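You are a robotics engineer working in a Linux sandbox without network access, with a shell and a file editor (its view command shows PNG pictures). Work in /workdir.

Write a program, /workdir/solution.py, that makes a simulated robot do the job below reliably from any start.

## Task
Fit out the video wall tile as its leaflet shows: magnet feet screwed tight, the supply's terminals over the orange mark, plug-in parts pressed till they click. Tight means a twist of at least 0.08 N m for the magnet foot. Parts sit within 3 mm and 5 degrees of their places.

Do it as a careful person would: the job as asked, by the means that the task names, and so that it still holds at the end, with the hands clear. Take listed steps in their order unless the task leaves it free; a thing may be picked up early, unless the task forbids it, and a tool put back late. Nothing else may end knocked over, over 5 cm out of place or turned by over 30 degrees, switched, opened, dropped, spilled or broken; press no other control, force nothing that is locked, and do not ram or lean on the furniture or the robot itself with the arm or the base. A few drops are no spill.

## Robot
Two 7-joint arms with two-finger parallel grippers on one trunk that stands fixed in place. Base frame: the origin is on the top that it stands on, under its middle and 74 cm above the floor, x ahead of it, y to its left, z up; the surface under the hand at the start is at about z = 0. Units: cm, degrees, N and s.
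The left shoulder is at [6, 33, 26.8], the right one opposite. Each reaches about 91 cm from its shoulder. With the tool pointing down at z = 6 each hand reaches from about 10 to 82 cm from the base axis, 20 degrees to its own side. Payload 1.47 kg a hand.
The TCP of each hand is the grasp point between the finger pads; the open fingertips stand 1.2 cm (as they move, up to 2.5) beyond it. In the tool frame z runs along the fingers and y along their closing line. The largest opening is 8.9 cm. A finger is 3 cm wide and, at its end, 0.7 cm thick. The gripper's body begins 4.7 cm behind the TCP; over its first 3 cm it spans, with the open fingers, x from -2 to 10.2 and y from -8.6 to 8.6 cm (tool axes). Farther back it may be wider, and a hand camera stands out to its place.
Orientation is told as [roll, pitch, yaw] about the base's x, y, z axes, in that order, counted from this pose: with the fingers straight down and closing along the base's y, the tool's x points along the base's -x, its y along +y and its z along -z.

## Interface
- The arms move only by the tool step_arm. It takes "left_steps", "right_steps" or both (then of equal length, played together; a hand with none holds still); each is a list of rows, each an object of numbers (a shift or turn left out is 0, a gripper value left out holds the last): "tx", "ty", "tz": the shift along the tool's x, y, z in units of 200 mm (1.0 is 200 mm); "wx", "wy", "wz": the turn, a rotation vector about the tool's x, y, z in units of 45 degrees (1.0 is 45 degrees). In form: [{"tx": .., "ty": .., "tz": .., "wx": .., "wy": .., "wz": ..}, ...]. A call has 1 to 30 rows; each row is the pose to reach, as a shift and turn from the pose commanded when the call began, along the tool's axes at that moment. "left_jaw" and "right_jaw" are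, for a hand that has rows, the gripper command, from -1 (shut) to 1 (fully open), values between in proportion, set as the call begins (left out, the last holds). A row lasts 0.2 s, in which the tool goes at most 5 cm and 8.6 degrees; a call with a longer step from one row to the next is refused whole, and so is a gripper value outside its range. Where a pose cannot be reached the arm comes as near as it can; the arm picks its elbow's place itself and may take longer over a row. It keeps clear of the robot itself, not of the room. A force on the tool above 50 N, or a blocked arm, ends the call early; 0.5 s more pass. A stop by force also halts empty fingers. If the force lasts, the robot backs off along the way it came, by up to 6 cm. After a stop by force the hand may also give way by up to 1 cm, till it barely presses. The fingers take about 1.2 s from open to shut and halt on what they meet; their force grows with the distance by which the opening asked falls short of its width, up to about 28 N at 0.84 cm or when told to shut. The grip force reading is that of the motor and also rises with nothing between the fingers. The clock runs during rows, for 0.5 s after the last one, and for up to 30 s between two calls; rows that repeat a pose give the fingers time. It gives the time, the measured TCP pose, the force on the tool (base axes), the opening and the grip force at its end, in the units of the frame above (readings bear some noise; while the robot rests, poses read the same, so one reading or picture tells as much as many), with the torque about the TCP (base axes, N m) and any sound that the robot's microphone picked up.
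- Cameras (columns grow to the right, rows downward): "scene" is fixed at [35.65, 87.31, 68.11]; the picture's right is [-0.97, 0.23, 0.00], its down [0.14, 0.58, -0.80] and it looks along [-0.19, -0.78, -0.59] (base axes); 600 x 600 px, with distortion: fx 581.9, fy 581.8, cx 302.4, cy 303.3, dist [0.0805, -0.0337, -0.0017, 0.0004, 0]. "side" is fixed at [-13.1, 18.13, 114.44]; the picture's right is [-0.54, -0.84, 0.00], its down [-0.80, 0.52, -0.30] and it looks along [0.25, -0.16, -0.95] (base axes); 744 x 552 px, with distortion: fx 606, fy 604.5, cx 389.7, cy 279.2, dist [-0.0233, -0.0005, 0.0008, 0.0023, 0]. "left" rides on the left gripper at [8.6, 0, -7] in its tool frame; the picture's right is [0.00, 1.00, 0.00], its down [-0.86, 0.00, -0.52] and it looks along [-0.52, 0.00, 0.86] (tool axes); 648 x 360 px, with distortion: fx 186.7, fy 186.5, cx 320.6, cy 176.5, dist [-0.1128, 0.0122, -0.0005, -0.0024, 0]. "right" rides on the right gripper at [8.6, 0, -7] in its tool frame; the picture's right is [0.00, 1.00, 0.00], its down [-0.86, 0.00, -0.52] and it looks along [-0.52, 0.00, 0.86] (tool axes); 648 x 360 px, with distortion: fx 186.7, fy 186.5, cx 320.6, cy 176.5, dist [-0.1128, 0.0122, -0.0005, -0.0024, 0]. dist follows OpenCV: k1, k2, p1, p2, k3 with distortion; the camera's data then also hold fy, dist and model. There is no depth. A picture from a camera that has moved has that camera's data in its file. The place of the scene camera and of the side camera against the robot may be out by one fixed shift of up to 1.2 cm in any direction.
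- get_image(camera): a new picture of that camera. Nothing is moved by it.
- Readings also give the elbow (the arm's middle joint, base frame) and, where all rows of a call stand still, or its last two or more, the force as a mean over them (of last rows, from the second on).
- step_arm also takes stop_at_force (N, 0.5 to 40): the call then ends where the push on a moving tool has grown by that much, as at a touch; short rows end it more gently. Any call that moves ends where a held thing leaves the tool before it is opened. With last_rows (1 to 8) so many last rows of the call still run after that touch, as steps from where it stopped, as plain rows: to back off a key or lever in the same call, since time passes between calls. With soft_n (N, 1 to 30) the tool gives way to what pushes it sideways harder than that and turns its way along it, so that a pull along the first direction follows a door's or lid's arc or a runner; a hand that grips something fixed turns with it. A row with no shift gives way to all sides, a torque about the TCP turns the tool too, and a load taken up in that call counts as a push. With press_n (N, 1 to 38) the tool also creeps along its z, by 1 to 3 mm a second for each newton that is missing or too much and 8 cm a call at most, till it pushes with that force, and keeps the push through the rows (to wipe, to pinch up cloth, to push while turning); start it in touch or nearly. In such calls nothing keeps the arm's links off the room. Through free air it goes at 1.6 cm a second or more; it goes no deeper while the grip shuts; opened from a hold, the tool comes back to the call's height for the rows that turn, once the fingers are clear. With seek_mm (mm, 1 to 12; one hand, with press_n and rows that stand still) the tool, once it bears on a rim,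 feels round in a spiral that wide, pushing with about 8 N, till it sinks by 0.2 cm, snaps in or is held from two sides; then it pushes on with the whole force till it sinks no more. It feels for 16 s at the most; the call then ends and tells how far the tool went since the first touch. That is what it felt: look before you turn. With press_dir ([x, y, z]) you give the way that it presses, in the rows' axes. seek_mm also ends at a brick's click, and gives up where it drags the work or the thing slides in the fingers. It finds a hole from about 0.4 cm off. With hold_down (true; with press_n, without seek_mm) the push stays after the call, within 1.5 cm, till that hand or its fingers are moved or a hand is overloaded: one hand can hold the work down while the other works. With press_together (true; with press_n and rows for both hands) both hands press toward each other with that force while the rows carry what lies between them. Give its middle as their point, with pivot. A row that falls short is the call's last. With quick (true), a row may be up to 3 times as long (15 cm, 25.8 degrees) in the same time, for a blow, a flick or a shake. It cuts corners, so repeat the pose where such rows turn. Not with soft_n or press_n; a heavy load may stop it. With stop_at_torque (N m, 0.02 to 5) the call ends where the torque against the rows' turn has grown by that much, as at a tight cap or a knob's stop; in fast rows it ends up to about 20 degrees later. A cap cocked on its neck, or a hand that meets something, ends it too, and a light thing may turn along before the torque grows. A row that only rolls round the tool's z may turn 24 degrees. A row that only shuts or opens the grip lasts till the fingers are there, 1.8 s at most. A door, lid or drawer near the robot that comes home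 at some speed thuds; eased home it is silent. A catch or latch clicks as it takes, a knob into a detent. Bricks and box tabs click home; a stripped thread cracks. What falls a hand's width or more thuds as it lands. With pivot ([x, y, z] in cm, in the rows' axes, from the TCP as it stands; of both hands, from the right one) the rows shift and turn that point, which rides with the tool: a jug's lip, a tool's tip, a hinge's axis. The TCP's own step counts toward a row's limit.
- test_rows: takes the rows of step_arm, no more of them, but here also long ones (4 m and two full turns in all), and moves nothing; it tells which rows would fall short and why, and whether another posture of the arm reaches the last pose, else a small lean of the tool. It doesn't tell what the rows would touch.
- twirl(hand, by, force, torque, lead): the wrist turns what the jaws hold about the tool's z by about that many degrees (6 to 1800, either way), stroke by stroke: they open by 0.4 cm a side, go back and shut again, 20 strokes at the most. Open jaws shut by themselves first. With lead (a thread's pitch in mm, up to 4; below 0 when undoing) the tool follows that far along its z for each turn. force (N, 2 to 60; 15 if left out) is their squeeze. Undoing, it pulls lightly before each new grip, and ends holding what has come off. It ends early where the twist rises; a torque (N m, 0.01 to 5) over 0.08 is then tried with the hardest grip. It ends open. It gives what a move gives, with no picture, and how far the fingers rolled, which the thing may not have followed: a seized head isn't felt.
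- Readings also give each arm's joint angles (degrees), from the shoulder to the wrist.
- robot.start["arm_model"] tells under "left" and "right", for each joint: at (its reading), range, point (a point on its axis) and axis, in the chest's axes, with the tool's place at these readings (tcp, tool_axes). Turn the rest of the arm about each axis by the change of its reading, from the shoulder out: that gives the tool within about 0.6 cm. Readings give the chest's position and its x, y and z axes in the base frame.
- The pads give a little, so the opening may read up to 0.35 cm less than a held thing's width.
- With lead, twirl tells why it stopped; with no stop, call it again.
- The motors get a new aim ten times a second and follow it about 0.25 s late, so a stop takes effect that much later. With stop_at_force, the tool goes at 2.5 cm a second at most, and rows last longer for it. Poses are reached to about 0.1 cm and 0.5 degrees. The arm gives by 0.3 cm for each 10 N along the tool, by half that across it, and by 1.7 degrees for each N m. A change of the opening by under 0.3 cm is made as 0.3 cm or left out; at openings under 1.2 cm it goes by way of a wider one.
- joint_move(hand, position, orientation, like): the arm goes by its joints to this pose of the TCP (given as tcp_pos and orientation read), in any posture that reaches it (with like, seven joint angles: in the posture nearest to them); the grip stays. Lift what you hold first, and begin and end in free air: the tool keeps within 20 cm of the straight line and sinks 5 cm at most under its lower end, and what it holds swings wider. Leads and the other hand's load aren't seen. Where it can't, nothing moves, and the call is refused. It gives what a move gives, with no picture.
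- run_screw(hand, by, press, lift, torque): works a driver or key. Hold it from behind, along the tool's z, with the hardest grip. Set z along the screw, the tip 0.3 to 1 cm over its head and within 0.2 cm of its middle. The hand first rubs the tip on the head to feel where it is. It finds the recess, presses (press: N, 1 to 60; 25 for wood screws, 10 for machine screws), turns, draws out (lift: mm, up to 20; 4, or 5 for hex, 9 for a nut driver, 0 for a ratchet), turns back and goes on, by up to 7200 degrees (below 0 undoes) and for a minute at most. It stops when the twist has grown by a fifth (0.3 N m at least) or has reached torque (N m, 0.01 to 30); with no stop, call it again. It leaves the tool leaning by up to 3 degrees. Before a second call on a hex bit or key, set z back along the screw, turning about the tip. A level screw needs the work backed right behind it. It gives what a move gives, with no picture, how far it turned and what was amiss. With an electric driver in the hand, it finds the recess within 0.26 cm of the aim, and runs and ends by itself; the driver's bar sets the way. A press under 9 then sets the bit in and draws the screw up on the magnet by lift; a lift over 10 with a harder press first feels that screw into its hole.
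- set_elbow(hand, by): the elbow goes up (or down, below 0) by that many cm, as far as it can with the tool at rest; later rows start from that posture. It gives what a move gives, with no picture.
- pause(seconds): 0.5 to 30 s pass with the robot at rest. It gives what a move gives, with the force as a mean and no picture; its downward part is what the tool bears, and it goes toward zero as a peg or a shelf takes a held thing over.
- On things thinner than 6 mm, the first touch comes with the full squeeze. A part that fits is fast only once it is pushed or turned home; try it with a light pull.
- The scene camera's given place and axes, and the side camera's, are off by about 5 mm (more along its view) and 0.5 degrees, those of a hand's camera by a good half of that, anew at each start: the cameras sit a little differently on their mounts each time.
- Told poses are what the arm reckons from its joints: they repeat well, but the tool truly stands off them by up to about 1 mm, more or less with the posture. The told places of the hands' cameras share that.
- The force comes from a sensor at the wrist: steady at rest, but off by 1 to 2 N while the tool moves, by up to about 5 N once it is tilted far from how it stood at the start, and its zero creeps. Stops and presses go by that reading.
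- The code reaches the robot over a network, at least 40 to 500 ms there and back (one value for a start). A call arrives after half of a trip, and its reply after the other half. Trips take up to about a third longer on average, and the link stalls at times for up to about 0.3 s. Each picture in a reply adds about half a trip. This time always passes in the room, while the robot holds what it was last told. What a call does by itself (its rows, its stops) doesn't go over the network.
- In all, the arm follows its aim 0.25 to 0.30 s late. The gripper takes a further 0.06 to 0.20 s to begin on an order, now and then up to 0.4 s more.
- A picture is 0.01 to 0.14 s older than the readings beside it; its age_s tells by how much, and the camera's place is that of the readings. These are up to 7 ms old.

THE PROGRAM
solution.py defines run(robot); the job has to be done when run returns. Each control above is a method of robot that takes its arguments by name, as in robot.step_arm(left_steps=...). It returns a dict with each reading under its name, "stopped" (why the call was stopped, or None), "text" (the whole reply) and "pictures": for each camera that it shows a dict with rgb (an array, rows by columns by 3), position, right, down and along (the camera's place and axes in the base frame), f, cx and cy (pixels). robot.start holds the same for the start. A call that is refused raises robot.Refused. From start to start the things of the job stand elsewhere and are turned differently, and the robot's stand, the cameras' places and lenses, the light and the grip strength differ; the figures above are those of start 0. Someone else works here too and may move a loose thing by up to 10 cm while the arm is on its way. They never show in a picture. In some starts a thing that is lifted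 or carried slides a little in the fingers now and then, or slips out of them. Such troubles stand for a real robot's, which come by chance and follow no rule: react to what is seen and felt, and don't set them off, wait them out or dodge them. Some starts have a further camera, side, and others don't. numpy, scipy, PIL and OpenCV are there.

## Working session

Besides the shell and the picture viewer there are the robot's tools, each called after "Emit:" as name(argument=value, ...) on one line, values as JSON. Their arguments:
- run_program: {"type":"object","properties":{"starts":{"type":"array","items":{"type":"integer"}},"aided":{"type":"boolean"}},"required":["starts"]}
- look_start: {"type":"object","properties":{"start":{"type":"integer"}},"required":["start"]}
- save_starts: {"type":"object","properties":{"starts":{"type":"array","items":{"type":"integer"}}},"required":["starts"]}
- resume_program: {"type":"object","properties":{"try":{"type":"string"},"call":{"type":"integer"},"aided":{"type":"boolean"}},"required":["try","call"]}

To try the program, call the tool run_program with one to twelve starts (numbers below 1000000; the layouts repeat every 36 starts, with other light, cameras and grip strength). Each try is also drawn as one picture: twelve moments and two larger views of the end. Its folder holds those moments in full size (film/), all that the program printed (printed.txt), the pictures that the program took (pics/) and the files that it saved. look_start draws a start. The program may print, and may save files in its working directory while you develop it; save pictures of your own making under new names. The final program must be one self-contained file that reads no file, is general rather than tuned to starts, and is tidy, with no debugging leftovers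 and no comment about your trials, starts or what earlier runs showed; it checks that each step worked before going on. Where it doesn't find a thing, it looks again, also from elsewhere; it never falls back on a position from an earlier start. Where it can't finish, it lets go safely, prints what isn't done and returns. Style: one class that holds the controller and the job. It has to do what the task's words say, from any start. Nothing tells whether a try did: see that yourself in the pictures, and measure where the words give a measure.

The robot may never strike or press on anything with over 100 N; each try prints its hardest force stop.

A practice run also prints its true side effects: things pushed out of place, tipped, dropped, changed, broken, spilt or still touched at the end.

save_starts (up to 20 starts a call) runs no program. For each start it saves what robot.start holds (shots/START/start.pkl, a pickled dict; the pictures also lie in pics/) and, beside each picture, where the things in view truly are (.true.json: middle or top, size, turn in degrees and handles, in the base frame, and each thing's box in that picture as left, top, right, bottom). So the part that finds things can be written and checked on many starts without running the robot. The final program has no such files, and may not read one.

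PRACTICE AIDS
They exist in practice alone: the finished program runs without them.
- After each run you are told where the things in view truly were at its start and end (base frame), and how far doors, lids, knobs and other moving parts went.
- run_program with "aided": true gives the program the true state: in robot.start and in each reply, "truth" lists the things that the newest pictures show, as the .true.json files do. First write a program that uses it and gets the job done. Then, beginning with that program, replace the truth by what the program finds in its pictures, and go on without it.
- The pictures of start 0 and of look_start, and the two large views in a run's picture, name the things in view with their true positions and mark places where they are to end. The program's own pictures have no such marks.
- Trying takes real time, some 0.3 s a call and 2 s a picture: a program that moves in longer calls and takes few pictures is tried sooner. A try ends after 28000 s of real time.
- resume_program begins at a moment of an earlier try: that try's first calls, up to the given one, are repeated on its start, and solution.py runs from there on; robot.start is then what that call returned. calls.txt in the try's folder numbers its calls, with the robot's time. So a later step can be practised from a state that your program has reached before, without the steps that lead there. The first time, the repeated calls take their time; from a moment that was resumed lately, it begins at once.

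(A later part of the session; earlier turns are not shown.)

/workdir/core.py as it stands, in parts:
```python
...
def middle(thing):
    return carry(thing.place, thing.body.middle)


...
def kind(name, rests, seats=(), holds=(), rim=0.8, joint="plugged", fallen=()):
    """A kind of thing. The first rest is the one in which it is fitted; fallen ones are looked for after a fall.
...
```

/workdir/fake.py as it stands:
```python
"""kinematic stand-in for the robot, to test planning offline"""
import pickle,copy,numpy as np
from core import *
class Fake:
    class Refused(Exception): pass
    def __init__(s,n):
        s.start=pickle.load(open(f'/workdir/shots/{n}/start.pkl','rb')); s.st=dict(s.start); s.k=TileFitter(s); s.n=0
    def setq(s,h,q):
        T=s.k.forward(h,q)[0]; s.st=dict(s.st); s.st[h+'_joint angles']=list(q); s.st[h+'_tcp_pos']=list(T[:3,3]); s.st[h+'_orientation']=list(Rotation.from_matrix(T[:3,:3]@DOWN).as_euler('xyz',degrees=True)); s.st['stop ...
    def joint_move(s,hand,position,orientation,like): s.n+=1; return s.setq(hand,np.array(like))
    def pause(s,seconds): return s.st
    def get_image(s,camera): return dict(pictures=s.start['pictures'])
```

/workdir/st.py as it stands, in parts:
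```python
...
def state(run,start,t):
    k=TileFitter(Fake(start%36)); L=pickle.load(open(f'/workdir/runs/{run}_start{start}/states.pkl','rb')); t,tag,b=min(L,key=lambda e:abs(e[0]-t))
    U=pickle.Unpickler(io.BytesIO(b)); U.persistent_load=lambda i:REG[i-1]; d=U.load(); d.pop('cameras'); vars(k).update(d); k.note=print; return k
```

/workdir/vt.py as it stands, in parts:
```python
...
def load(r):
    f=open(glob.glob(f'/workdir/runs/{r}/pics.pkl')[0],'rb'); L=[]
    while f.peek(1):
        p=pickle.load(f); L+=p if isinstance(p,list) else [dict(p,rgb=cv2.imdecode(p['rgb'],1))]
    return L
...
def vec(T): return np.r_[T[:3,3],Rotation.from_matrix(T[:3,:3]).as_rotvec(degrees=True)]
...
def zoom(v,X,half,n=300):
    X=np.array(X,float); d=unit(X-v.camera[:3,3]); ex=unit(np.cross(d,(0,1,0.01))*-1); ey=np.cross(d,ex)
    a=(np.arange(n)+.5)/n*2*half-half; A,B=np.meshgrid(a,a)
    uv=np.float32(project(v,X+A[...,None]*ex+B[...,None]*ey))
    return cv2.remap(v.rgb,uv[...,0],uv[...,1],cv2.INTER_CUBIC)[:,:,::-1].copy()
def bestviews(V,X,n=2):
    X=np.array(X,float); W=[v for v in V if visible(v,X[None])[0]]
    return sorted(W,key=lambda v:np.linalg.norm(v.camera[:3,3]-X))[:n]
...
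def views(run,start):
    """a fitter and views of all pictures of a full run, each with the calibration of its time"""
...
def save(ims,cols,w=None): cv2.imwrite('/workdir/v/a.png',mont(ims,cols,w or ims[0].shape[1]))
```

```bash
cd /workdir && cat src/b_vision.py
```

```text
# ---------------------------------------------------------------------- shapes and how they look

def tone(rgb):
    """Two hue values that shade hardly changes, and brightness."""
    red, green, blue = np.moveaxis(np.asarray(rgb, np.float32), -1, 0)
    total = red + green + blue + 30
    return np.stack([3 * (red - green) / total, 1.5 * (red + green - 2 * blue) / total, np.sqrt(total / 400)], -1)


def is_table(tones):
    return (tones[..., 0] < -0.18) & (tones[..., 0] > -0.6) & (tones[..., 1] > -0.4) & (tones[..., 1] < 0.05)


PALETTE = dict(table=(100, 150, 148), white=(190, 192, 186), silver=(152, 157, 152), grey=(105, 105, 108),
               steel=(80, 104, 104), dark=(68, 69, 69), black=(35, 36, 36), red=(186, 70, 64), orange=(210, 125, 62),
               yellow=(205, 168, 57), gold=(148, 128, 62), blue=(60, 100, 165), green=(45, 77, 56))
TONES = {name: tone(rgb) for name, rgb in PALETTE.items()}
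LEVEL = 1.2


def prisms(colour, outline, low, high, taper, at):
    """Convex solids: an outline drawn up from low to high at each of some places."""
    return [(colour, np.c_[outline + place, np.full(len(outline), low)],
             np.c_[outline * taper + place, np.full(len(outline), high)]) for place in np.reshape(at, (-1, 2))]


def slab(colour, half_x, half_y, low, high, at=(0, 0)):
    return prisms(colour, np.array([(1, 1), (-1, 1), (-1, -1), (1, -1)]) * (half_x, half_y), low, high, 1, at)


def drum(colour, radius, low, high, at=(0, 0), taper=1.0):
    angles = np.linspace(0, 2 * np.pi, 24 if radius > 0.5 else 12, endpoint=False)
    return prisms(colour, np.c_[np.cos(angles), np.sin(angles)] * radius * 1.005, low, high, taper, at)


def mirrored(x, y):
    return sorted({(x, y), (-x, y), (x, -y), (-x, -y)})


def both(x, y):
    return (x, y), (x, -y)


def shape(*groups, spacing=0.3):
    """Faces and edge samples of a thing made of convex solids. Solids without a colour only hide others."""
    solids = [solid for group in groups for solid in group]
    normals, offsets, starts, samples = [], [], [], []
    for index, (colour, lower, upper) in enumerate(solids):
        first, count = len(normals), len(lower)
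        sides = unit(np.cross(np.roll(lower, -1, 0) - lower, upper - lower))
        normals += [*sides, (0, 0, -1), (0, 0, 1)]
        offsets += [*(sides * lower).sum(1), -lower[0, 2], upper[0, 2]]
        starts.append(first)
        for side in range(count if colour else 0):
            for start, end, face in ((lower[side], lower[(side + 1) % count], count),
                                     (upper[side], upper[(side + 1) % count], count + 1),
                                     (lower[side], upper[side], (side - 1) % count)):
                pieces = int(np.ceil(np.linalg.norm(end - start) / spacing - 0.2))
                samples += [(*(start + (end - start) * (piece + 0.5) / pieces), *(end - start) / pieces,
                             index, first + side, first + face) for piece in range(pieces)]
    samples, corners = np.reshape(samples, (-1, 9)), np.vstack([np.vstack(solid[1:]) for solid in solids])
    return Record(normals=np.float32(normals), offsets=np.float32(offsets), starts=starts, corners=corners,
                  points=samples[:, :3], tangents=samples[:, 3:6], owners=samples[:, 6].astype(int),
                  faces=samples[:, 7:].astype(int), middle=(corners.min(0) + corners.max(0)) / 2,
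                  radius=np.linalg.norm(np.ptp(corners, axis=0)) / 2,
                  boxes=[(lower.min(0), upper.max(0)) for _, lower, upper in solids if upper[0, 2] > lower[0, 2] + 0.05],
                  tones=np.array([TONES.get(solid[0], (np.nan,) * 3) for solid in solids] + [(np.nan,) * 3]))


def around(body, point, radius):
    """A body of whose outlines only those near a point count."""
    near = np.linalg.norm(body.points - point, axis=1) < radius
    return Record(**{**vars(body), **{name: getattr(body, name)[near] for name in ("points", "tangents", "owners", "faces")}})


def cast(body, eye, points):
    """The first solid on each ray from the eye through a point (or -1), and how far along it is met (point = 1)."""
    room = body.offsets - body.normals @ np.float32(eye)
    slope = np.float32(points - eye) @ body.normals.T
    slope[slope == 0] = 1e-9
    meets = room / slope
    enters = np.maximum.reduceat(np.where(slope < 0, meets, -np.inf), body.starts, axis=1)
    leaves = np.minimum.reduceat(np.where(slope > 0, meets, np.inf), body.starts, axis=1)
    enters[(enters > leaves) | (leaves < 0)] = np.inf
    depth = enters.min(axis=1)
    return np.where(np.isfinite(depth), enters.argmin(axis=1), -1), depth


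def gripper_shape(width):
    """What hides things from the hand's own camera, in the tool frame."""
    tip, inner = tip_depth(width), width / 2
    return shape(slab(None, 1.55, 0.4, tip - 4, tip - 0.05, both(0, inner + 0.38)),
                 slab(None, 1.5, 0.4, tip - 4.4, tip - 0.7, both(0, inner + 1.05)),
                 slab(None, 1.8, 3.3, -7, tip - 3.7, both(0, inner + 3.4)), slab(None, 2.7, 5.6, -14, -4.4))


def top_view(body, rest, scale, margin):
    """A body from above, in a square picture: its tones, where it lies, and where it or a margin round it lies."""
    reach = int((np.linalg.norm(carry(rest, body.corners)[:, :2], axis=1).max() + margin) * scale) + 1
    fine = (np.arange(3 * (2 * reach + 1)) - 3 * reach - 1) / (3 * scale)
    points = np.stack([*np.meshgrid(fine, fine), np.zeros((len(fine),) * 2)], -1)
    hit = np.array([cast(body, carry(inv(rest), (0, 0, 300)), carry(inv(rest), row))[0] for row in points])
    counts = (ndimage.distance_transform_edt(hit < 0) <= 3 * scale * margin) & ((hit < 0) | (body.tones[hit, 2] > 0))
    layers = np.dstack([np.nan_to_num(body.tones[hit]), body.tones[hit, 2] > 0, counts])
    return cv2.resize(np.float32(layers), (2 * reach + 1,) * 2, interpolation=cv2.INTER_AREA)


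# ---------------------------------------------------------------------- pictures

def project(view, points):
    """Pixels of base-frame points."""
    local = (points - view.camera[:3, 3]) @ view.camera[:3, :3]
    x, y = np.moveaxis(local[..., :2] / np.maximum(local[..., 2:], 0.01), -1, 0).clip(-4, 4)
    k1, k2, p1, p2, k3 = view.lens
    square = x * x + y * y
    gain = 1 + square * (k1 + square * (k2 + square * k3))
    return np.stack([x * gain + 2 * p1 * x * y + p2 * (square + 2 * x * x),
                     y * gain + p1 * (square + 2 * y * y) + 2 * p2 * x * y], -1) * view.focal + view.centre


def sample(image, pixels):
    pixels = np.float32(pixels)
    return cv2.remap(image, pixels[..., 0], pixels[..., 1], cv2.INTER_LINEAR, borderMode=cv2.BORDER_REPLICATE)


def visible(view, points):
    """Which points lie in the picture with no part of the robot or the leaflet before them."""
    pixels = project(view, points)
    shown = ((pixels > 5) & (pixels < view.size - 6)).all(-1)
    eye = view.camera[:3, 3]
    for body, place in view.screens:
        shown[shown] = cast(body, carry(inv(place), eye), carry(inv(place), points[shown]))[1] > 0.98
    sight, to_balls = np.float32(points[shown] - eye), np.float32(view.balls[:, :3] - eye)
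    along = unit(sight).astype(np.float32) @ to_balls.T
    shown[shown] = ~(((to_balls ** 2).sum(1) - along ** 2 < view.balls[:, 3] ** 2) & (along > 0)
                     & (along < np.linalg.norm(sight, axis=1)[:, None])).any(1)
    return shown


def find_edges(view, body, place, reach):
    """Looks for the body's outlines in a picture, up to reach pixels to either side of where they should be."""
    eye = carry(inv(place), view.camera[:3, 3])
    normals = body.normals[body.faces]
    facing = (normals * (body.points - eye)[:, None]).sum(-1) < 0
    kept = np.flatnonzero(facing[:, 0] != facing[:, 1])
    kept = kept[visible(view, carry(place, body.points[kept]))]
    points, tangents = body.points[kept], body.tangents[kept]
    outward = unit(np.cross(tangents, points - eye)) * np.linalg.norm(points - eye, axis=1)[:, None] / view.focal[0]
    outward *= np.sign((outward * normals[kept].sum(1)).sum(1))[:, None]
    inner, outer = cast(body, eye, points - outward)[0], cast(body, eye, points + outward)[0]
    clear = (inner == body.owners[kept]) & (body.tones[inner] != body.tones[outer]).any(1)
    clear &= (outer < 0) | np.isfinite(body.tones[outer, 0])
    if clear.sum() < 4:
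        return None
    points, tangents, outward, inner, outer = (values[clear] for values in (points, tangents, outward, inner, outer))
    pixels = project(view, carry(place, points))
    along = (project(view, carry(place, points + 0.1 * tangents)) - pixels) * 10
    across = unit(along[:, ::-1] * (1, -1))
    across *= np.sign((across * (project(view, carry(place, points + outward)) - pixels)).sum(1))[:, None]
    steps = np.arange(-reach - 1.25, reach + 1.3, 0.5)
    profile = np.mean([sample(view.tones, (pixels + shift * along)[:, None] + across[:, None] * steps[:, None])
                       for shift in (-0.33, 0, 0.33)], axis=0)
    behind = sample(view.tones, (pixels + across * (reach + 1.5))[:, None])[:, 0]
    contrast = body.tones[inner] - np.where(outer[:, None] < 0, behind, body.tones[outer])
    slope = ((profile[:, :-3] - profile[:, 3:]) * unit(contrast)[:, None]).sum(-1)
    steps = steps[:-3] + 0.75
    best = (slope * (1 - 0.3 * (steps / reach) ** 2))[:, 1:-1].argmax(1) + 1
    before, peak, after = (slope[np.arange(len(best)), best + shift] for shift in (-1, 0, 1))
    offset = steps[best] + np.clip(0.25 * (before - after) / np.minimum(before - 2 * peak + after, -1e-6), -0.5, 0.5)
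    return Record(view=view, points=points, across=across, goal=(pixels * across).sum(1) + offset, offset=offset,
                  length=np.minimum(np.linalg.norm(along, axis=1), 5), owners=inner,
                  trust=np.clip((peak - 0.02) / 0.08, 0, 1) * (np.maximum(before, after) < 1.1 * peak))


def align(body, place, views, freedom, turned=np.eye(3), reaches=(4, 3, 2, 1.5)):
    """Moves a body till its outlines lie on the pictures' edges.

    freedom says how far it may shift along and turn about the axes `turned`. Returns the pose and the
    share of the outline that was found.
    """
    frame = pose(carry(place, body.middle), turned)
    scale = np.r_[freedom[:3], np.radians(freedom[3:])]
    amount, support = np.zeros(6), 0.0

    def moved(by):
        return frame @ twist(by * scale) @ inv(frame) @ place

    def misses(by):
        now = moved(by)
        return np.concatenate([(project(edge.view, carry(now, edge.points)) * edge.across).sum(1) - edge.goal
                               for edge in edges])

    for reach in reaches:
        edges = [edge for edge in (find_edges(view, body, moved(amount), reach) for view in views) if edge]
        if not edges:
            return place, 0.0
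        trust, length = (np.concatenate([getattr(edge, name) for edge in edges]) for name in ("trust", "length"))
        miss = misses(amount)
        jacobian = np.column_stack([(misses(amount + nudge) - miss) / 0.01 for nudge in 0.01 * np.eye(6)])
        for spread in (0.6 * reach, 0.4 * reach, 0.3 * reach, 0.3 * reach):
            weighted = jacobian.T * trust * length / (1 + (miss / spread) ** 2)
            change = -np.linalg.solve(weighted @ jacobian + np.eye(6), weighted @ miss + amount)
            amount, miss = amount + change, miss + jacobian @ change
        support = float(np.average(trust * (np.abs(miss) < 1), weights=length))
    return moved(amount), support


def backdrop(eye, known, points):
    """The tones that the table and the known things would show through some points, and how high they lie."""
    tones, depth = np.tile(TONES["table"], (len(points), 1)), np.full(len(points), np.inf)
    rays = unit(points - eye)
    for thing in known:
        near = np.flatnonzero(np.linalg.norm(np.cross(rays, middle(thing) - eye), axis=1) < thing.body.radius)
        hit, met = cast(thing.body, carry(inv(thing.place), eye), carry(inv(thing.place), points[near]))
        front = (met < depth[near]) & (thing.body.tones[hit, 2] > 0)
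        tones[near[front]], depth[near[front]] = thing.body.tones[hit[front]], met[front]
    return tones, np.where(np.isfinite(depth), eye[2] + (points[:, 2] - eye[2]) * np.minimum(depth, 9), 0)


def scan(view, known, centre, size, within=None):
    """A level square of a picture: how it differs from what the table and the known things alone would show."""
    eye, corner = view.camera[:3, 3], np.array(centre[:2]) - size / 2
    steps = (np.arange(5 * size) + 0.5) / 5
    points = np.stack([*np.meshgrid(corner[0] + steps, corner[1] + steps), np.full((5 * size,) * 2, LEVEL)], -1)
    coarse = points[2::5, 2::5].reshape(-1, 3)
    distance = np.linalg.norm(coarse - eye, axis=1)
    shown = (((eye[2] - LEVEL) / distance) ** 3 > 0.25) & visible(view, coarse) & (within is None or within(coarse))
    shown = cv2.resize(np.float32(shown).reshape(size, size), (5 * size,) * 2) > 0.7
    expected, surface = backdrop(eye, known, points.reshape(-1, 3))
    expected = cv2.GaussianBlur(expected.reshape(points.shape), (0, 0), 0.8)
    return Record(view=view, corner=corner, size=size, expected=expected, surface=surface.reshape(shown.shape),
                  change=(sample(view.tones, project(view, points)) - expected) * shown[..., None])


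def search(patch, rest, least):
    """Places in a scan that look like a thing at rest, each with a score and with how much of the scan it explains."""
    eye, pad = patch.view.camera[:3, 3], len(rest.picture) // 2
    change, expected = (cv2.copyMakeBorder(
        cv2.resize(layer, (patch.size * rest.scale,) * 2, interpolation=cv2.INTER_AREA), *[pad] * 4, border)
        for layer, border in ((patch.change, cv2.BORDER_CONSTANT), (patch.expected, cv2.BORDER_REPLICATE)))
    mixed, energy = np.dstack([change, -(change * expected).sum(-1)]), (change ** 2).sum(-1)
    zoom = (eye[2] - LEVEL) / (eye[2] - rest.height - min(patch.surface[(5 * patch.size // 2,) * 2], 2.4))
    turned = np.array([cv2.warpAffine(rest.picture, cv2.getRotationMatrix2D((pad, pad), -yaw, zoom),
                                      rest.picture.shape[:2]) for yaw in rest.yaws])
    contrast = (turned[..., :3] ** 2).sum() / len(turned) + cv2.matchTemplate(
        np.dstack([expected, (expected ** 2).sum(-1)]),
        (turned[..., :4] * turned[..., 3:4]).mean(0) * np.float32([-2, -2, -2, 1]), cv2.TM_CCORR)
    overlaps = [cv2.matchTemplate(mixed, layers[..., :4].copy(), cv2.TM_CCORR) for layers in turned]
    scores = [2 * overlap / (cv2.matchTemplate(energy + 0.004, layers[..., 4].copy(), cv2.TM_CCORR) + contrast)
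              for overlap, layers in zip(overlaps, turned)]
    best, finds = np.max(scores, axis=0), []
    for row, column in np.argwhere((best == ndimage.maximum_filter(best, pad)) & (best > least)):
        turn = np.argmax([score[row, column] for score in scores])
        ground = patch.surface[row * 5 // rest.scale, column * 5 // rest.scale]
        point = np.r_[patch.corner + (np.array([column, row]) + 0.5) / rest.scale, LEVEL]
        point += (eye - point) * (ground + rest.height - LEVEL) / (eye[2] - LEVEL)
        finds.append(Record(kind=rest.kind, rest=rest, body=rest.body, view=patch.view, score=best[row, column],
                            gain=(2 * overlaps[turn] - contrast)[row, column] / rest.scale ** 2,
                            place=flat(*point[:2], ground, rest.yaws[turn]) @ rest.pose))
    return sorted(finds, key=lambda find: -find.score)


def middle(thing):
    return carry(thing.place, thing.body.middle)


def blocks_of(things):
    return [block(thing.place, *box) for thing in things for box in thing.body.boxes]


def likeness(view, body, place, known):
    """How well a picture shows the body at a place, and not round it: 1 at best, 0 if it is hidden."""
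    eye, centre = view.camera[:3, 3], carry(place, body.middle)
    facing = axes(np.cross(view.camera[:3, 1], centre - eye), centre - eye)
    steps = np.linspace(-1, 1, int(np.clip(14 * body.radius, 36, 64))) * (body.radius + 0.7)
    grid = centre + np.stack(np.meshgrid(steps, steps), -1) @ facing[:, :2].T
    points = grid.reshape(-1, 3)
    hit, depth = cast(body, carry(inv(place), eye), carry(inv(place), points))
    shown = visible(view, eye + (points - eye) * np.minimum(depth, 1)[:, None])
    away, nearest = ndimage.distance_transform_edt((hit < 0).reshape(grid.shape[:2]), steps[1] - steps[0],
                                                   return_indices=True)
    wanted = body.tones[hit.reshape(away.shape)[tuple(nearest)].ravel()]
    shown &= wanted[:, 2] > 0
    inside, around = shown & (hit >= 0), shown & (away.ravel() > 0.15) & (away.ravel() < 0.8)
    if inside.sum() < 0.35 * (hit >= 0).sum() or around.sum() < 10:
        return 0.0
    seen, ground = sample(view.tones, project(view, grid)).reshape(-1, 3), backdrop(eye, known, points)[0]
    ground += np.median((seen - ground)[around], axis=0)
    seen, wanted = seen - ground, wanted - ground
    contrast = (wanted ** 2).sum(1)
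    agreement = np.maximum(2 * (seen * wanted).sum(1) / ((seen ** 2).sum(1) + contrast + 1e-3), 0)
    weight = contrast / (contrast + 0.03) + 1e-6
    return float(np.average(agreement[inside], weights=weight[inside])
                 * (1 - np.average(agreement[around] ** 2, weights=weight[around])))
```

```bash
cd /workdir && cat lg.sh sb.sh tr.py vt.py st.py; ls runs/035 | head -20
```

```text
#!/bin/bash
# lg.sh run start [from-time] [to-time]
grep -v "^\[[0-9]*\] pic" runs/$1_start$2/log.txt | awk -v a=${3:-0} -v b=${4:-99999} '{t=substr($1,2)+0; if(!/^\[/ || (t>=a&&t<=b))print}' | sed 's/  */ /g; s/\[ /\[/g; s/ \]/\]/g; s/the twist at the wrist rose to the torque asked for/tight/; s/magnet foot/foot/' | cut -c1-170
#!/bin/bash
# setbacks only
for s in ${@:2}; do echo "== $s"; ./lg.sh $1 $s | grep -v "\] -- \|TRUE\|in hand\|measured\| at \[\|\] take \|\] rim\|\] probe\|\] turned\|\] seated\|\] meet\|\] push.*snap\| fitted$" | sed 's/it is not where it was thought to be/notthere/; s/none was known, so the table was searched again/SURVEY/; s/the fingers did not get hold of it/nohold/; s/it slipped out of the fingers/SLIP/; s/the arm cannot come down there/nodown/; s/no camera gets a view of it/noview/; s/locating //; s/carrying //; s/power //; s/receiving //; s/mean None //' | grep -v "refused\|no travel" | cut -c1-130 | awk '{k=$0; sub(/^\[[0-9]*\] /,"",k); if(k==p){n++} else {if(n)printf " x%d",n+1; printf "\n%s",$0; n=0}; p=k} END{if(n)printf " x%d",n+1; print ""}' | awk 'NF{ if(length(l)+length($0)<190) l=l" | "$0; else {print l; l=$0}} END{print l}' | head -c ${CAP:-1500}; echo; done
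"""tr.py run start name t0 t1 : true track of things (changes only)"""
import sys,pickle,glob,numpy as np
r,s,n=sys.argv[1:4]; t0,t1=(map(float,sys.argv[4:6]) if len(sys.argv)>4 else (0,1e9))
f=open(f'/workdir/runs/{r}_start{s}/pics.pkl','rb'); seen=[]; i=-1
while f.peek(1):
    p=pickle.load(f); i+=1; t=p['rd']['time']
    if t>t1: break
    new=[x for x in p['truth'] or [] if n in x['name'] and not any(np.linalg.norm(np.subtract(x['centre'],c))<.3 for c in seen)]
    seen+=[x['centre'] for x in new]
    if new and t>=t0: print(f"#{i}@{t:.0f}",p['tag'][:4],*[f"{x['centre']}t{x['tilt']}".replace(', ',',') for x in new],end='; ')
print()
"""dev helpers for vision tests"""
import pickle,sys,glob,time,os
os.system('cd /workdir && python3 -c "import glob;open(\'core.py\',\'w\').write(\'\'.join(open(f).read() for f in sorted(glob.glob(\'src/*.py\'))))"')
from core import *
import core
from mont import mont
np.set_printoptions(precision=2,suppress=True,linewidth=170)
NOM=pose((8.65,0,-7.1),axes((0,1,0),(-.5175,0,.8557)))
def toolof(rd,h): return pose(rd[h+'_tcp_pos'],Rotation.from_euler('xyz',rd[h+'_orientation'],degrees=True).as_matrix()@DOWN)
def mkview(p,mount=NOM,gain=1.,rd=None,h=None):
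    rd=rd or p['rd']; h=h or p['cam']; T=toolof(rd,h)
    rgb=cv2.GaussianBlur(np.float32(p['rgb']),(0,0),.5)*np.float32(gain)
    return Record(rgb=p['rgb'],tones=tone(rgb),camera=T@mount,tool=T,hand=h,width=rd[h+'_width'],focal=np.array([p['f'],p['fy']]),centre=np.array([p['cx'],p['cy']]),lens=p['dist'],size=np.array([648,360]),screens=[(gripper_shape(rd[h+'_width']),T)],balls=np.zeros((0,4)))
def overlay(view,body,place,n=400,reach=2,half=None,edges=True,at=None):
    uv=project(view,carry(place,body.corners)); c=(uv.min(0)+uv.max(0))/2 if at is None else np.array(at); half=half or (uv.max(0)-uv.min(0)).max()/2+6
    k=n/(2*half); M=np.array([[-k,0,n/2+k*c[0]],[0,-k,n/2+k*c[1]]])
    im=cv2.warpAffine(view.rgb[:,:,::-1],M,(n,n),flags=cv2.INTER_CUBIC); im=((im/255)**.75*290).clip(0,255).astype(np.uint8)
    e=find_edges(view,body,place,reach) if edges else None
    if e:
        px=project(view,carry(place,e.points)); q=px+e.across*e.offset[:,None]
        for a,b,t in zip(px@M[:,:2].T+M[:,2],q@M[:,:2].T+M[:,2],e.trust):
            cv2.circle(im,tuple(np.int32(a*16)),20,(255,0,255),-1,cv2.LINE_AA,4)
            if t>.3: cv2.line(im,tuple(np.int32(a*16)),tuple(np.int32(b*16)),(0,255,0),1,cv2.LINE_AA,4)
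    return im
def load(r):
    f=open(glob.glob(f'/workdir/runs/{r}/pics.pkl')[0],'rb'); L=[]
    while f.peek(1):
        p=pickle.load(f); L+=p if isinstance(p,list) else [dict(p,rgb=cv2.imdecode(p['rgb'],1))]
    return L
def label(im,t): cv2.putText(im,str(t),(3,14),0,.45,(0,255,255),1,cv2.LINE_AA); return im
def vec(T): return np.r_[T[:3,3],Rotation.from_matrix(T[:3,:3]).as_rotvec(degrees=True)]
from scipy.optimize import least_squares
from scipy.spatial import cKDTree
def bundle(build,x0,sig,obs,reaches=(3,2,1.5,1.5),names=None):
    """build(x)->dict of bodies ; obs(x)->list of (bodykey, place, view). Gauss-Newton on x with prior sig"""
    x=np.array(x0,float); sig=np.array(sig,float)
    for reach in reaches:
        B=build(x); O=obs(x); E=[]
        for k,T,v in O:
            e=find_edges(v,B[k],T,reach)
            if e:
                key=np.c_[B[k].points,B[k].owners]; e.idx=cKDTree(key).query(np.c_[e.points,e.owners])[1]
            E.append(e)
        def res(x,B2=None):
            B2=B2 or build(x)
            if any(len(B2[k].points)!=len(B[k].points) for k in B): return None
            return np.concatenate([(project(v,carry(T,B2[k].points[e.idx]))*e.across).sum(1)-e.goal for (k,T,v),e in zip(obs(x),E) if e])
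        r=res(x); J=[]
        for i in range(len(x)):
            for h in(1e-3,-1e-3):
                d=np.zeros(len(x));d[i]=h; r2=res(x+d)
                if r2 is not None: J.append((r2-r)/h); break
            else: J.append(0*r)
        J=np.array(J).T; w0=np.concatenate([e.trust*e.length for e in E if e])
        for sp in(.6*reach,.4*reach,.3*reach,.3*reach,.3*reach):
            W=J.T*w0/(1+(r/sp)**2); d=-np.linalg.solve(W@J+np.diag(1/sig**2),W@r+(x-x0)/sig**2); x=x+d; r=r+J@d
    print('median res',np.median(abs(r[w0>0])).round(3),'support',np.average(abs(r)<1,weights=w0).round(2))
    return x
def revw(v,mount): return Record(**{**vars(v),'camera':v.tool@mount})
def tw(x): return twist(np.r_[x[:3],np.radians(x[3:6])])
def replay(run,start):
    """a fitter with the run's calibration, and views of all its pictures"""
    from fake import Fake
    d=glob.glob(f'/workdir/runs/{run}_start{start}')[0]; P=pickle.load(open(d+'/pics.pkl','rb')); c=pickle.load(open(d+'/cal.pkl','rb'))
    k=TileFitter(Fake(start%36)); k.tile=c[0]; k.leaflet=c[0]@pose((15.9,0,0))
    for h in HANDS: k.cameras[h].mount,k.cameras[h].gain=c[1][h]
    V=[]
    for p in P:
        k.state=p['rd']; h=p['cam']; v=k.viewpoint(h,k.joints(h),k.joints(OTHER[h]),k.tool(h))
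        v.rgb=np.clip(p['rgb']*k.cameras[h].gain,0,255).astype(np.uint8); v.tones=k.develop(h,cv2.GaussianBlur(np.float32(p['rgb']),(0,0),.5)); v.tag=p['tag']; v.truth=p['truth']; v.rd=p['rd']; V.append(v)
    return k,V
def zoom(v,X,half,n=300):
    X=np.array(X,float); d=unit(X-v.camera[:3,3]); ex=unit(np.cross(d,(0,1,0.01))*-1); ey=np.cross(d,ex)
    a=(np.arange(n)+.5)/n*2*half-half; A,B=np.meshgrid(a,a)
    uv=np.float32(project(v,X+A[...,None]*ex+B[...,None]*ey))
    return cv2.remap(v.rgb,uv[...,0],uv[...,1],cv2.INTER_CUBIC)[:,:,::-1].copy()
def bestviews(V,X,n=2):
    X=np.array(X,float); W=[v for v in V if visible(v,X[None])[0]]
    return sorted(W,key=lambda v:np.linalg.norm(v.camera[:3,3]-X))[:n]
K={k.name:k for k in PARTS+HOLDERS}
def views(run,start):
    """a fitter and views of all pictures of a full run, each with the calibration of its time"""
    from fake import Fake
    P=load(f'{run}_start{start}'); k=TileFitter(Fake(start%36)); V=[]
    for p in P:
        k.state=p['rd']; h=p['cam']
        if 'mount' in p: k.cameras[h].mount,k.cameras[h].gain,k.tile,k.leaflet=p['mount'],p['gain'],p['tile'],p['leaflet']
        v=k.viewpoint(h,k.joints(h),k.joints(OTHER[h]),k.tool(h)); v.focal=np.array([p['f'],p['fy']]); v.centre=np.array([p['cx'],p['cy']]); v.lens=p['dist']
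        v.rgb=np.clip(p['rgb']*k.cameras[h].gain,0,255).astype(np.uint8); v.tones=k.develop(h,cv2.GaussianBlur(np.float32(p['rgb']),(0,0),.5)); v.tag=p['tag']; v.truth=p['truth']; v.rd=p['rd']; v.p=p
        th=lambda L:[Record(kind=K[n],body=K[n].body,place=T) for n,T in L]
        v.fitted,v.holders=th(p.get('fitted',[])),th(p.get('holders',[])); V.append(v)
    return k,V
def save(ims,cols,w=None): cv2.imwrite('/workdir/v/a.png',mont(ims,cols,w or ims[0].shape[1]))
from vt import *
from fake import Fake
import io
REG=[o for k in PARTS+HOLDERS for o in [k,k.body,*k.rests,*k.fallen,*[r.body for r in k.rests+k.fallen],*k.seats,*k.grasps]]
def state(run,start,t):
    k=TileFitter(Fake(start%36)); L=pickle.load(open(f'/workdir/runs/{run}_start{start}/states.pkl','rb')); t,tag,b=min(L,key=lambda e:abs(e[0]-t))
    U=pickle.Unpickler(io.BytesIO(b)); U.persistent_load=lambda i:REG[i-1]; d=U.load(); d.pop('cameras'); vars(k).update(d); k.note=print; return kls: cannot access 'runs/035': No such file or directory
```

```bash
cd /workdir && CAP=1500 ./sb.sh 035 81 40 43
```

```text
== 81
 | [320] foot: there is no free way for the arm | [651] width 0.0 | [654] foot: nohold | [1151] foot: it has slid in the fingers x2
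[1480] > step_arm r tcp [21.19 -44.32 9.15] F [0. -0.4 -0.6] M [0.09 -0.01 -0.01] w 3.48 | {'right hand out of reach, approached a | [1489] top right 0.29 | [1574] top right 0.1
[1610] LOST in joint_move [array([31.43, -56.27, 12.2]), array([22.98, 62.37, 38.77])] stopped (right hand): the held thing left t | [1610] hub board: SLIP
[1777] push [-1.8 1.3 24.8] 0.08 [0.08 -0.01] 8 | [1791] top right 0.1 | [1851] push [-0.3 -3.2 24.6] 0.05 [0.06 -0.05] 8 | [1864] top right 0.09
[1985] push [0.7 0.6 31.5] -0.02 [0.04 0.02] 7 | [1998] top right 0.24 | [2121] push [-4.7 0.7 38.4] 0.16 [-0.01 0.02] 8 | [2133] top right 0.15
[2358] push [-1.5 -1.3 21.4] -0.19 [-0.01 0.01] 8 | [2370] top right 0.53 | [2461] LOST in joint_move [array([22.94, -62.41, 38.74]), array([24.06, -5.81, 10.03])] None None | [2461] pin: SLIP
[2462] > joint_move l tcp [24.08 -5.81 10.02] F [-0.1 0. 0.] M [0.04 0.01 0.07] w 0.0 | stopped (left hand): the held thing left t | [2675] handle: it does not meet its socket
[2742] LOST in joint_move [array([23.09, -62.4 , 38.78]), array([51.08, 0.28, 11.29])] stopped (left hand): the held thing left th | [2742] handle: SLIP
[2794] handle: it does not meet its socket | [2843] LOST in step_arm [array([59.95, 2.16, 9.71]), array([22.97, 62.41, 38.83])] stopped in row 8 (right hand): the held thing l
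[2843] handle: SLIP | [2878] handle: the carr
== 40
 | [125] foot: it is no longer where it was | [804] foot: notthere x5 | [946] foot: the table had to be searched again | [1037] foot: notthere x2 | [1071] foot: noview
[1135] foot: notthere x2 | [1214] foot: the table had to be searched again | [1265] foot: notthere | [1265] foot: noview | [1295] foot: the side lock cannot be moved aside
[1321] foot: notthere | [1321] foot: noview | [1376] foot: the table had to be searched again | [1924] push [-0.9 -3.2 25.7] 0.08 [0.02 -0.01] 9 | [1940] top right 0.09
[2020] push [-0.8 3.1 23.6] 0.09 [0. 0.] 5 | [2035] top left 0.12 | [2058] inlet: nodown
[2060] > step_arm l stop_at_force=12 tcp [7.96 -21.17 9.77] F [0.2 0.2 -0.7] M [-0.02 0.01 0.] w 4.12 | {'left hand out of reach,  | [2080] inlet: nodown
[2082] > step_arm l stop_at_force=12 tcp [7.95 -21.32 10.48] F [-0.4 0.2 -1.1] M [-0.02 -0.09 -0.01] w 4.12 | {'left hand out of r | [2115] inlet: nodown x2
[2171] > step_arm r stop_at_force=12 tcp [7.95 -21.32 12.83] F [-0.6 0. -0.9] M [0.01 -0.1 0.03] w 4.12 | {'right hand out of reac | [2209] inlet: nodown
[2212] > step_arm l stop_at_force=12 tcp [7.85 -21.21 10.9] F [0. 0.1 -1.2] M [0. -0.03 0.] w 4.12 | {'left hand out of reach, app | [2265] inlet: the table had to be searched again
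[2388] inlet: the fingers had no room to take it x2 | [2413] inlet: noview x3 | [2496] inlet: the table had to be searched again | [2543] inlet: the fingers had no room to take it
[2557] inlet: noview | [2571] inlet: the fingers had no room to take it | [
== 43
 | [236] foot: it does not go into its socket | [1330] push [0.6 1. 25.2] 0.02 [0.03 -0.01] 12 | [1346] top left 0.08 | [1414] push [0.2 -0.2 23.9] 0.03 [0.04 -0.03] 13 | [1430] top left 0.07
[1612] side lock: notthere | [1773] side lock: the table had to be searched again | [1950] pin: notthere | [1966] pin: the fingers had no room to take it x4
[2079] pin: the table had to be searched again | [2124] pin: the fingers had no room to take it | [2165] pin: the locating pin cannot be moved aside | [2244] width 0.0 | [2247] pin: nohold
[2259] pin: the fingers had no room to take it | [2297] pin: the locating pin cannot be moved aside | [2359] pin: the table had to be searched again
[2419] pin: the locating pin cannot be moved aside | [2437] pin: the fingers had no room to take it | [2464] pin: notthere x3 | [2554] pin: the table had to be searched again
[2613] pin: the locating pin cannot be moved aside | [2632] pin: the fingers had no room to take it | [2632] gave up on the pin | [2648] not fitted: pin (2), handle (1)
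```

```bash
cd /workdir && ./lg.sh 035 43 1880 2300 | grep -v TRUE | cut -c1-140 | head -50; python3 tr.py 035 43 "pin"; ls runs/035_start43 | head; ls runs/035_start43/film | head -3
```

```text
[1894] in hand [0.03 -0.01] -2.28 0.53 0.62
[1900] rim 0.07
[1914] probe [0. 0.] [-0.1 -0.15] 0.16 0.73
[1916] push [-4.2 -2.3 14.8] snap 0.11 [-0.08 -0.03] 2
[1917] at [-0.08 -0.03 -0.04]
[1920] side lock fitted
[1920] -- locating pin
[1932] measured 1 [45.94 8.11 0.62] [1.76 1.66 1.51] 90.0
[1950] measured 2 [49.46 2.44 1.04] [0.66 0.66 0.58] TILTED 174.2
[1950] locating pin: it is not where it was thought to be
[1950] -- locating pin
[1966] measured 1 [45.93 8.15 0.62] [1.72 1.69 1.45] 90.0
[1966] locating pin: the fingers had no room to take it
[1966] -- locating pin
[1984] measured 1 [15.16 -3.41 0.62] [1.92 1.63 1.58] 90.0
[1984] locating pin: the fingers had no room to take it
[1984] -- locating pin
[2002] measured 1 [46.04 8. 0.62] [1.7 1.6 1.54] 90.0
[2002] locating pin: the fingers had no room to take it
[2002] -- locating pin
[2019] measured 1 [15.16 -3.41 0.62] [1.88 1.59 1.56] 90.0
[2019] locating pin: the fingers had no room to take it
[2019] -- locating pin
[2079] locating pin: the table had to be searched again
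[2079] -- locating pin
[2124] measured 1 [15.15 -3.38 0.62] [1.86 1.63 1.6] 90.0
[2124] locating pin: the fingers had no room to take it
[2124] -- locating pin
[2144] measured 1 [46.05 8.02 0.62] [1.64 1.57 1.52] 90.0
[2165] measured 1 [46.03 7.99 0.62] [1.89 1.62 1.6] 90.0
[2165] locating pin: the locating pin cannot be moved aside
[2165] -- locating pin
[2184] measured 0 [47.31 -4.2 2.79] [1.17 1.15 1.11] TILTED 7.83
[2193] measured 0 [46.69 -3.81 4.15] [1. 1. 0.99] TILTED 36.35
[2237] take left move 1.24 2.74 [0.42 0.] 0.49 0.7
[2244] width 0.0
[2247] locating pin: the fingers did not get hold of it
[2247] -- locating pin
[2259] measured 1 [15.13 -3.37 0.59] [1.78 1.78 1.63] 90.0
[2259] locating pin: the fingers had no room to take it
[2259] -- locating pin
[2278] measured 1 [46.1 8.11 0.65] [1.87 1.85 1.68] 90.0
[2297] measured 1 [46.14 8.08 0.66] [1.87 1.86 1.61] 90.0
[2297] locating pin: the locating pin cannot be moved aside
[2297] -- locating pin
#0@8 find [15.1,-3.3,0.7]t90 [46.0,8.1,0.7]t90; 
calls.txt
film
film.png
log.txt
pics
pics.pkl
printed.txt
solution.py
states.pkl
00_0s.png
01_49s.png
02_114s.png
```

```bash
cd /workdir && ./lg.sh 035 81 2600 3100 | cut -c1-150 | head -50; python3 tr.py 035 81 "handle"; ./lg.sh 035 40 2040 2120 | cut -c1-250; grep -h "out of reach" runs/035_start40/log.txt | head -2 | cut -c1-600
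```

```text
[2602] measured 1 [49.43 -9.24 0.99] [1.74 1.6 1.38] 90.0
[2619] take left give 1.24 2.74 [0.02 1.09] 0.83 1.11
[2644] TRUE left [-0.13 -0.03 0.08] tilt 60 60.3
[2646] TRUE left [-0.13 -0.03 0.08] tilt 60 60.3
[2646] meet [0.29 2.31] 0.48 [-0.1 0.02 -0.27] 3.26 [15.69 -11.78 14.35]
[2671] TRUE right [-0. 0.06 -0.06] tilt 1 0.5
[2671] in hand [-0.09 0.04] 1.63 0.57 0.65
[2675] rim 1.49
[2675] carrying handle: it does not meet its socket
[2696] -- carrying handle
[2705] measured 0 [10.08 -9.98 2.08] [1.64 1.37 1.29] 0.0
[2724] take left move 1.4 2.9 [0.04 0.15] 0.93 2.0
[2742] LOST in joint_move [array([23.09, -62.4 , 38.78]), array([51.08, 0.28, 11.29])] stopped (left hand): the held thing left the tool; the commande
[2742] carrying handle: it slipped out of the fingers
[2742] -- carrying handle
[2751] measured 0 [48.05 -2.83 1.89] [1.57 1.55 1.54] 0.0
[2769] take right fit 1.4 2.9 [0.14 0.17] 0.93 0.0
[2790] TRUE right [0.07 0. -0.28] tilt 0 0.5
[2790] in hand [-0.05 0.04] -1.01 0.72 0.71
[2794] rim 1.48
[2794] carrying handle: it does not meet its socket
[2816] -- carrying handle
[2826] measured 0 [59.99 2.21 1.92] [1.45 1.45 1.36] 0.0
[2834] take right fit 1.4 2.9 [0.09 0.05] 0.92 2.08
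[2843] LOST in step_arm [array([59.95, 2.16, 9.71]), array([22.97, 62.41, 38.83])] stopped in row 8 (right hand): the held thing left the tool; the co
[2843] carrying handle: it slipped out of the fingers
[2846] -- carrying handle
[2860] measured 1 [62.56 2.1 0.64] [1.43 1.4 1.13] 90.0
[2878] measured 1 [62.57 2.13 0.78] [1.4 1.4 1.29] 90.0
[2878] carrying handle: the carrying handle cannot be moved aside
[2878] -- carrying handle
[2928] carrying handle: the table had to be searched again
[2928] -- carrying handle
[2970] measured 1 [62.6 2.16 0.7] [1.6 1.32 1.24] 90.0
[2992] take left move 1.24 2.74 [0.14 0.63] 0.83 3.86
[3013] LOST in joint_move [array([-32.65, -49.44, 38.79]), array([31.1 , -14.62, 13.81])] None thud
[3013] carrying handle: it slipped out of the fingers
[3013] -- carrying handle
[3013] > joint_move l tcp [31.14 -14.6 13.8] F [0.6 -0.4 -0.3] mean None M [0.06 0.14 0.01] w 0.0 | stopped (left hand): the held thing left the tool 
[3013] no travel left True [51.65 19.38 0.08 111.3 10.18 50.92 -104.81]
[3025] measured 1 [31.54 -10.58 1.22] [1.43 1.43 1.43] TILTED 65.41
[3035] measured 1 [31.47 -10.61 1.31] [1.36 1.36 1.32] TILTED 58.34
[3051] take left move 1.32 2.82 [0.26 0.09] 0.88 3.29
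[3073] -- carrying handle
[3084] measured 1 [12.64 -10.13 0.7] [1.67 1.66 1.06] 90.0
[3092] take left give 1.24 2.74 [0.12 1.36] 0.88 0.0
#0@5 find [49.5,-9.3,0.9]t89; #120@2644 hand [19.7,-9.0,13.1]t60; #122@2671 sigh [38.7,-34.0,8.6]t1; #123@2700 exam [10.1,-10.0,2.1]t0; #126@2746 exam [48.2,-3.0,2.1]t0; #130@2821 exam [60.0,2.1,2.1]t0; #133@2851 exam [62.6,2.1,0.7]t90; #149@3018 exam [31.7,-10.7,1.5]t61; #153@3078 exam [12.6,-10.1,0.7]t90; #156@3118 hand [19.6,-9.0,10.0]t60; #162@3222 exam [52.1,-0.1,2.1]t0; #166@3295 exam [40.1,4.0,2.1]t0; #170@3355 exam [14.0,2.0,2.1]t0; #174@3424 surv [12.2,-15.7,2.1]t0; #187@3560 exam [52.0,1.3,2.1]t0; #191@3617 exam [10.0,-6.6,2.1]t0; #198@3732 exam [26.0,-61.1,2.1]t0; #202@3791 exam [14.0,-61.2,2.1]t0; #206@3853 surv [60.0,1.2,2.1]t0; #219@3986 exam [9.3,-10.8,2.1]t0; #223@4053 exam [48.1,4.0,2.1]t0; 
[2047] measured 0 [7.94 -21.3 1.4] [1.7 1.42] 0.0
[2050] refused left [7.94 -21.3 9.71] [87.94 22.87 -0. 109.52 0. 47.61 117.92] 130.02
[2053] refused left [7.94 -21.3 9.71] [87.94 22.87 -0. 109.52 0. 47.61 117.92] 65.01
[2055] refused left [7.94 -21.3 9.71] [87.94 22.87 -0. 109.52 0. 47.61 117.92] 32.51
[2057] refused left [7.94 -21.3 9.71] [87.94 22.87 -0. 109.52 0. 47.61 117.92] 16.25
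[2058] power inlet: the arm cannot come down there
[2060] > step_arm l stop_at_force=12 tcp [7.96 -21.17 9.77] F [0.2 0.2 -0.7] mean None M [-0.02 0.01 0.] w 4.12 | {'left hand out of reach, approached as far as the arm c
[2060] -- power inlet
[2073] measured 0 [7.94 -21.31 1.4] [1.8 1.8] 0.0
[2080] power inlet: the arm cannot come down there
[2082] > step_arm l stop_at_force=12 tcp [7.95 -21.32 10.48] F [-0.4 0.2 -1.1] mean None M [-0.02 -0.09 -0.01] w 4.12 | {'left hand out of reach, approached as far as the
[2082] -- power inlet
[2092] measured 0 [7.92 -21.31 1.4] [1.68 1.42] 0.0
[2115] power inlet: the arm cannot come down there
[2119] -- power inlet
[2060]   > step_arm l stop_at_force=12 tcp [  7.96 -21.17   9.77] F [ 0.2  0.2 -0.7] mean None M [-0.02  0.01  0.  ] w 4.12 |  {'left hand out of reach, approached as far as the arm can': 'row 1 (row 1: the arm would meet the other arm; short by 0.5 cm and 0.0 degrees)'}
[2082]   > step_arm l stop_at_force=12 tcp [  7.95 -21.32  10.48] F [-0.4  0.2 -1.1] mean None M [-0.02 -0.09 -0.01] w 4.12 |  {'left hand out of reach, approached as far as the arm can': 'row 3 (row 3: the arm would meet the other arm; short by 0.7 cm and 0.0 degrees)'}
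```

```bash
cd /workdir && export OMP_NUM_THREADS=1 OPENBLAS_NUM_THREADS=1 && cat > t31.py <<'E'
from st import *
k,V=views('035',43)
print(vec(k.tile))
ims=[]
for X in [(15.1,-3.3,.6),(46,8.1,.6)]:
    for v in bestviews([v for v in V if v.tag=='examine'],X,2): ims.append(zoom(v,X,7,330))
k2,V2=views('035',81)
ims+= [cv2.resize(v.rgb[:,144:504,::-1],(330,330)) for v in V2 if v.tag=='sight'][-2:]
im=cv2.imread(sorted(glob.glob('runs/035_start81/film/*'))[-1]); print(im.shape, sorted(glob.glob('runs/035_start81/film/*'))[-3:])
save(ims,3)
s=state('035',43,1966)
for t in s.loose: print(t.kind.name,middle(t).round(1),round(t.like,2),end='; ')
E
python3 t31.py
```

```text
[36.46 -9.14  0.    0.    0.    0.16]
(400, 640, 3) ['runs/035_start81/film/09_2909s.png', 'runs/035_start81/film/10_3397s.png', 'runs/035_start81/film/11_4125s.png']
magnet foot [53.  11.2  1.2] 0.63; locating pin [49.7 32.9  1.4] 0.59; carrying handle [31.2 39.   0.7] 0.63; carrying handle [45.1 32.6  0.7] 0.83; locating pin [14.9 -3.3  0.6] 0.93; magnet foot [ 11.5 -33.2   1.2] 0.66; locating pin [46.4 -4.4  4.8] 0.62; magnet foot [53.2 -0.6  1.2] 0.65; locating pin [ 46.5 -13.5   4.8] 0.61; power outlet [ 54.  -29.1   1.4] 0.57; side lock [ 6.4 27.1  0.8] 0.41; side lock [10.3 28.6  0.8] 0.33; side lock [  7.6 -38.    1. ] 0.41; locating pin [45.9  8.1  0.6] 0.73; 
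```

View /workdir/v/a.png

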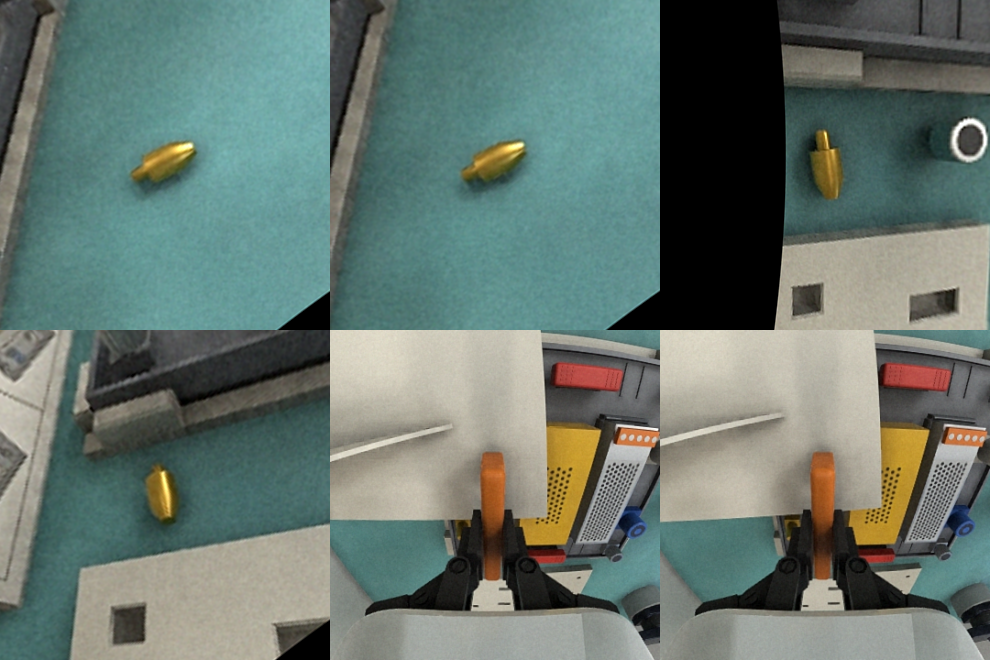

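```bash
cd /workdir && python3 tr.py 035 81 "leaflet"; python3 tr.py 035 81 "instruc"; cat runs/035_start81/printed.txt | tail -5 | cut -c1-600; python3 - <<'E'
import pickle
f=open('/workdir/runs/035_start81/pics.pkl','rb'); p=pickle.load(f)
print(set(t['name'] for t in p['truth']))
E
```

```text
#78@1938 exam [57.4,-34.0,13.3]t0; #138@2895 surv [48.6,-49.8,6.1]t105; #175@3427 surv [49.9,-50.2,5.9]t105; #208@3859 surv [51.2,-51.8,5.8]t106; 

fitted 14 t 4124.7
{'hub board', 'power supply', 'locating pin', 'power inlet', 'receiving card', 'power outlet', 'carrying handle', 'magnet foot', 'side lock', 'lock holder', 'hub cover'}
```

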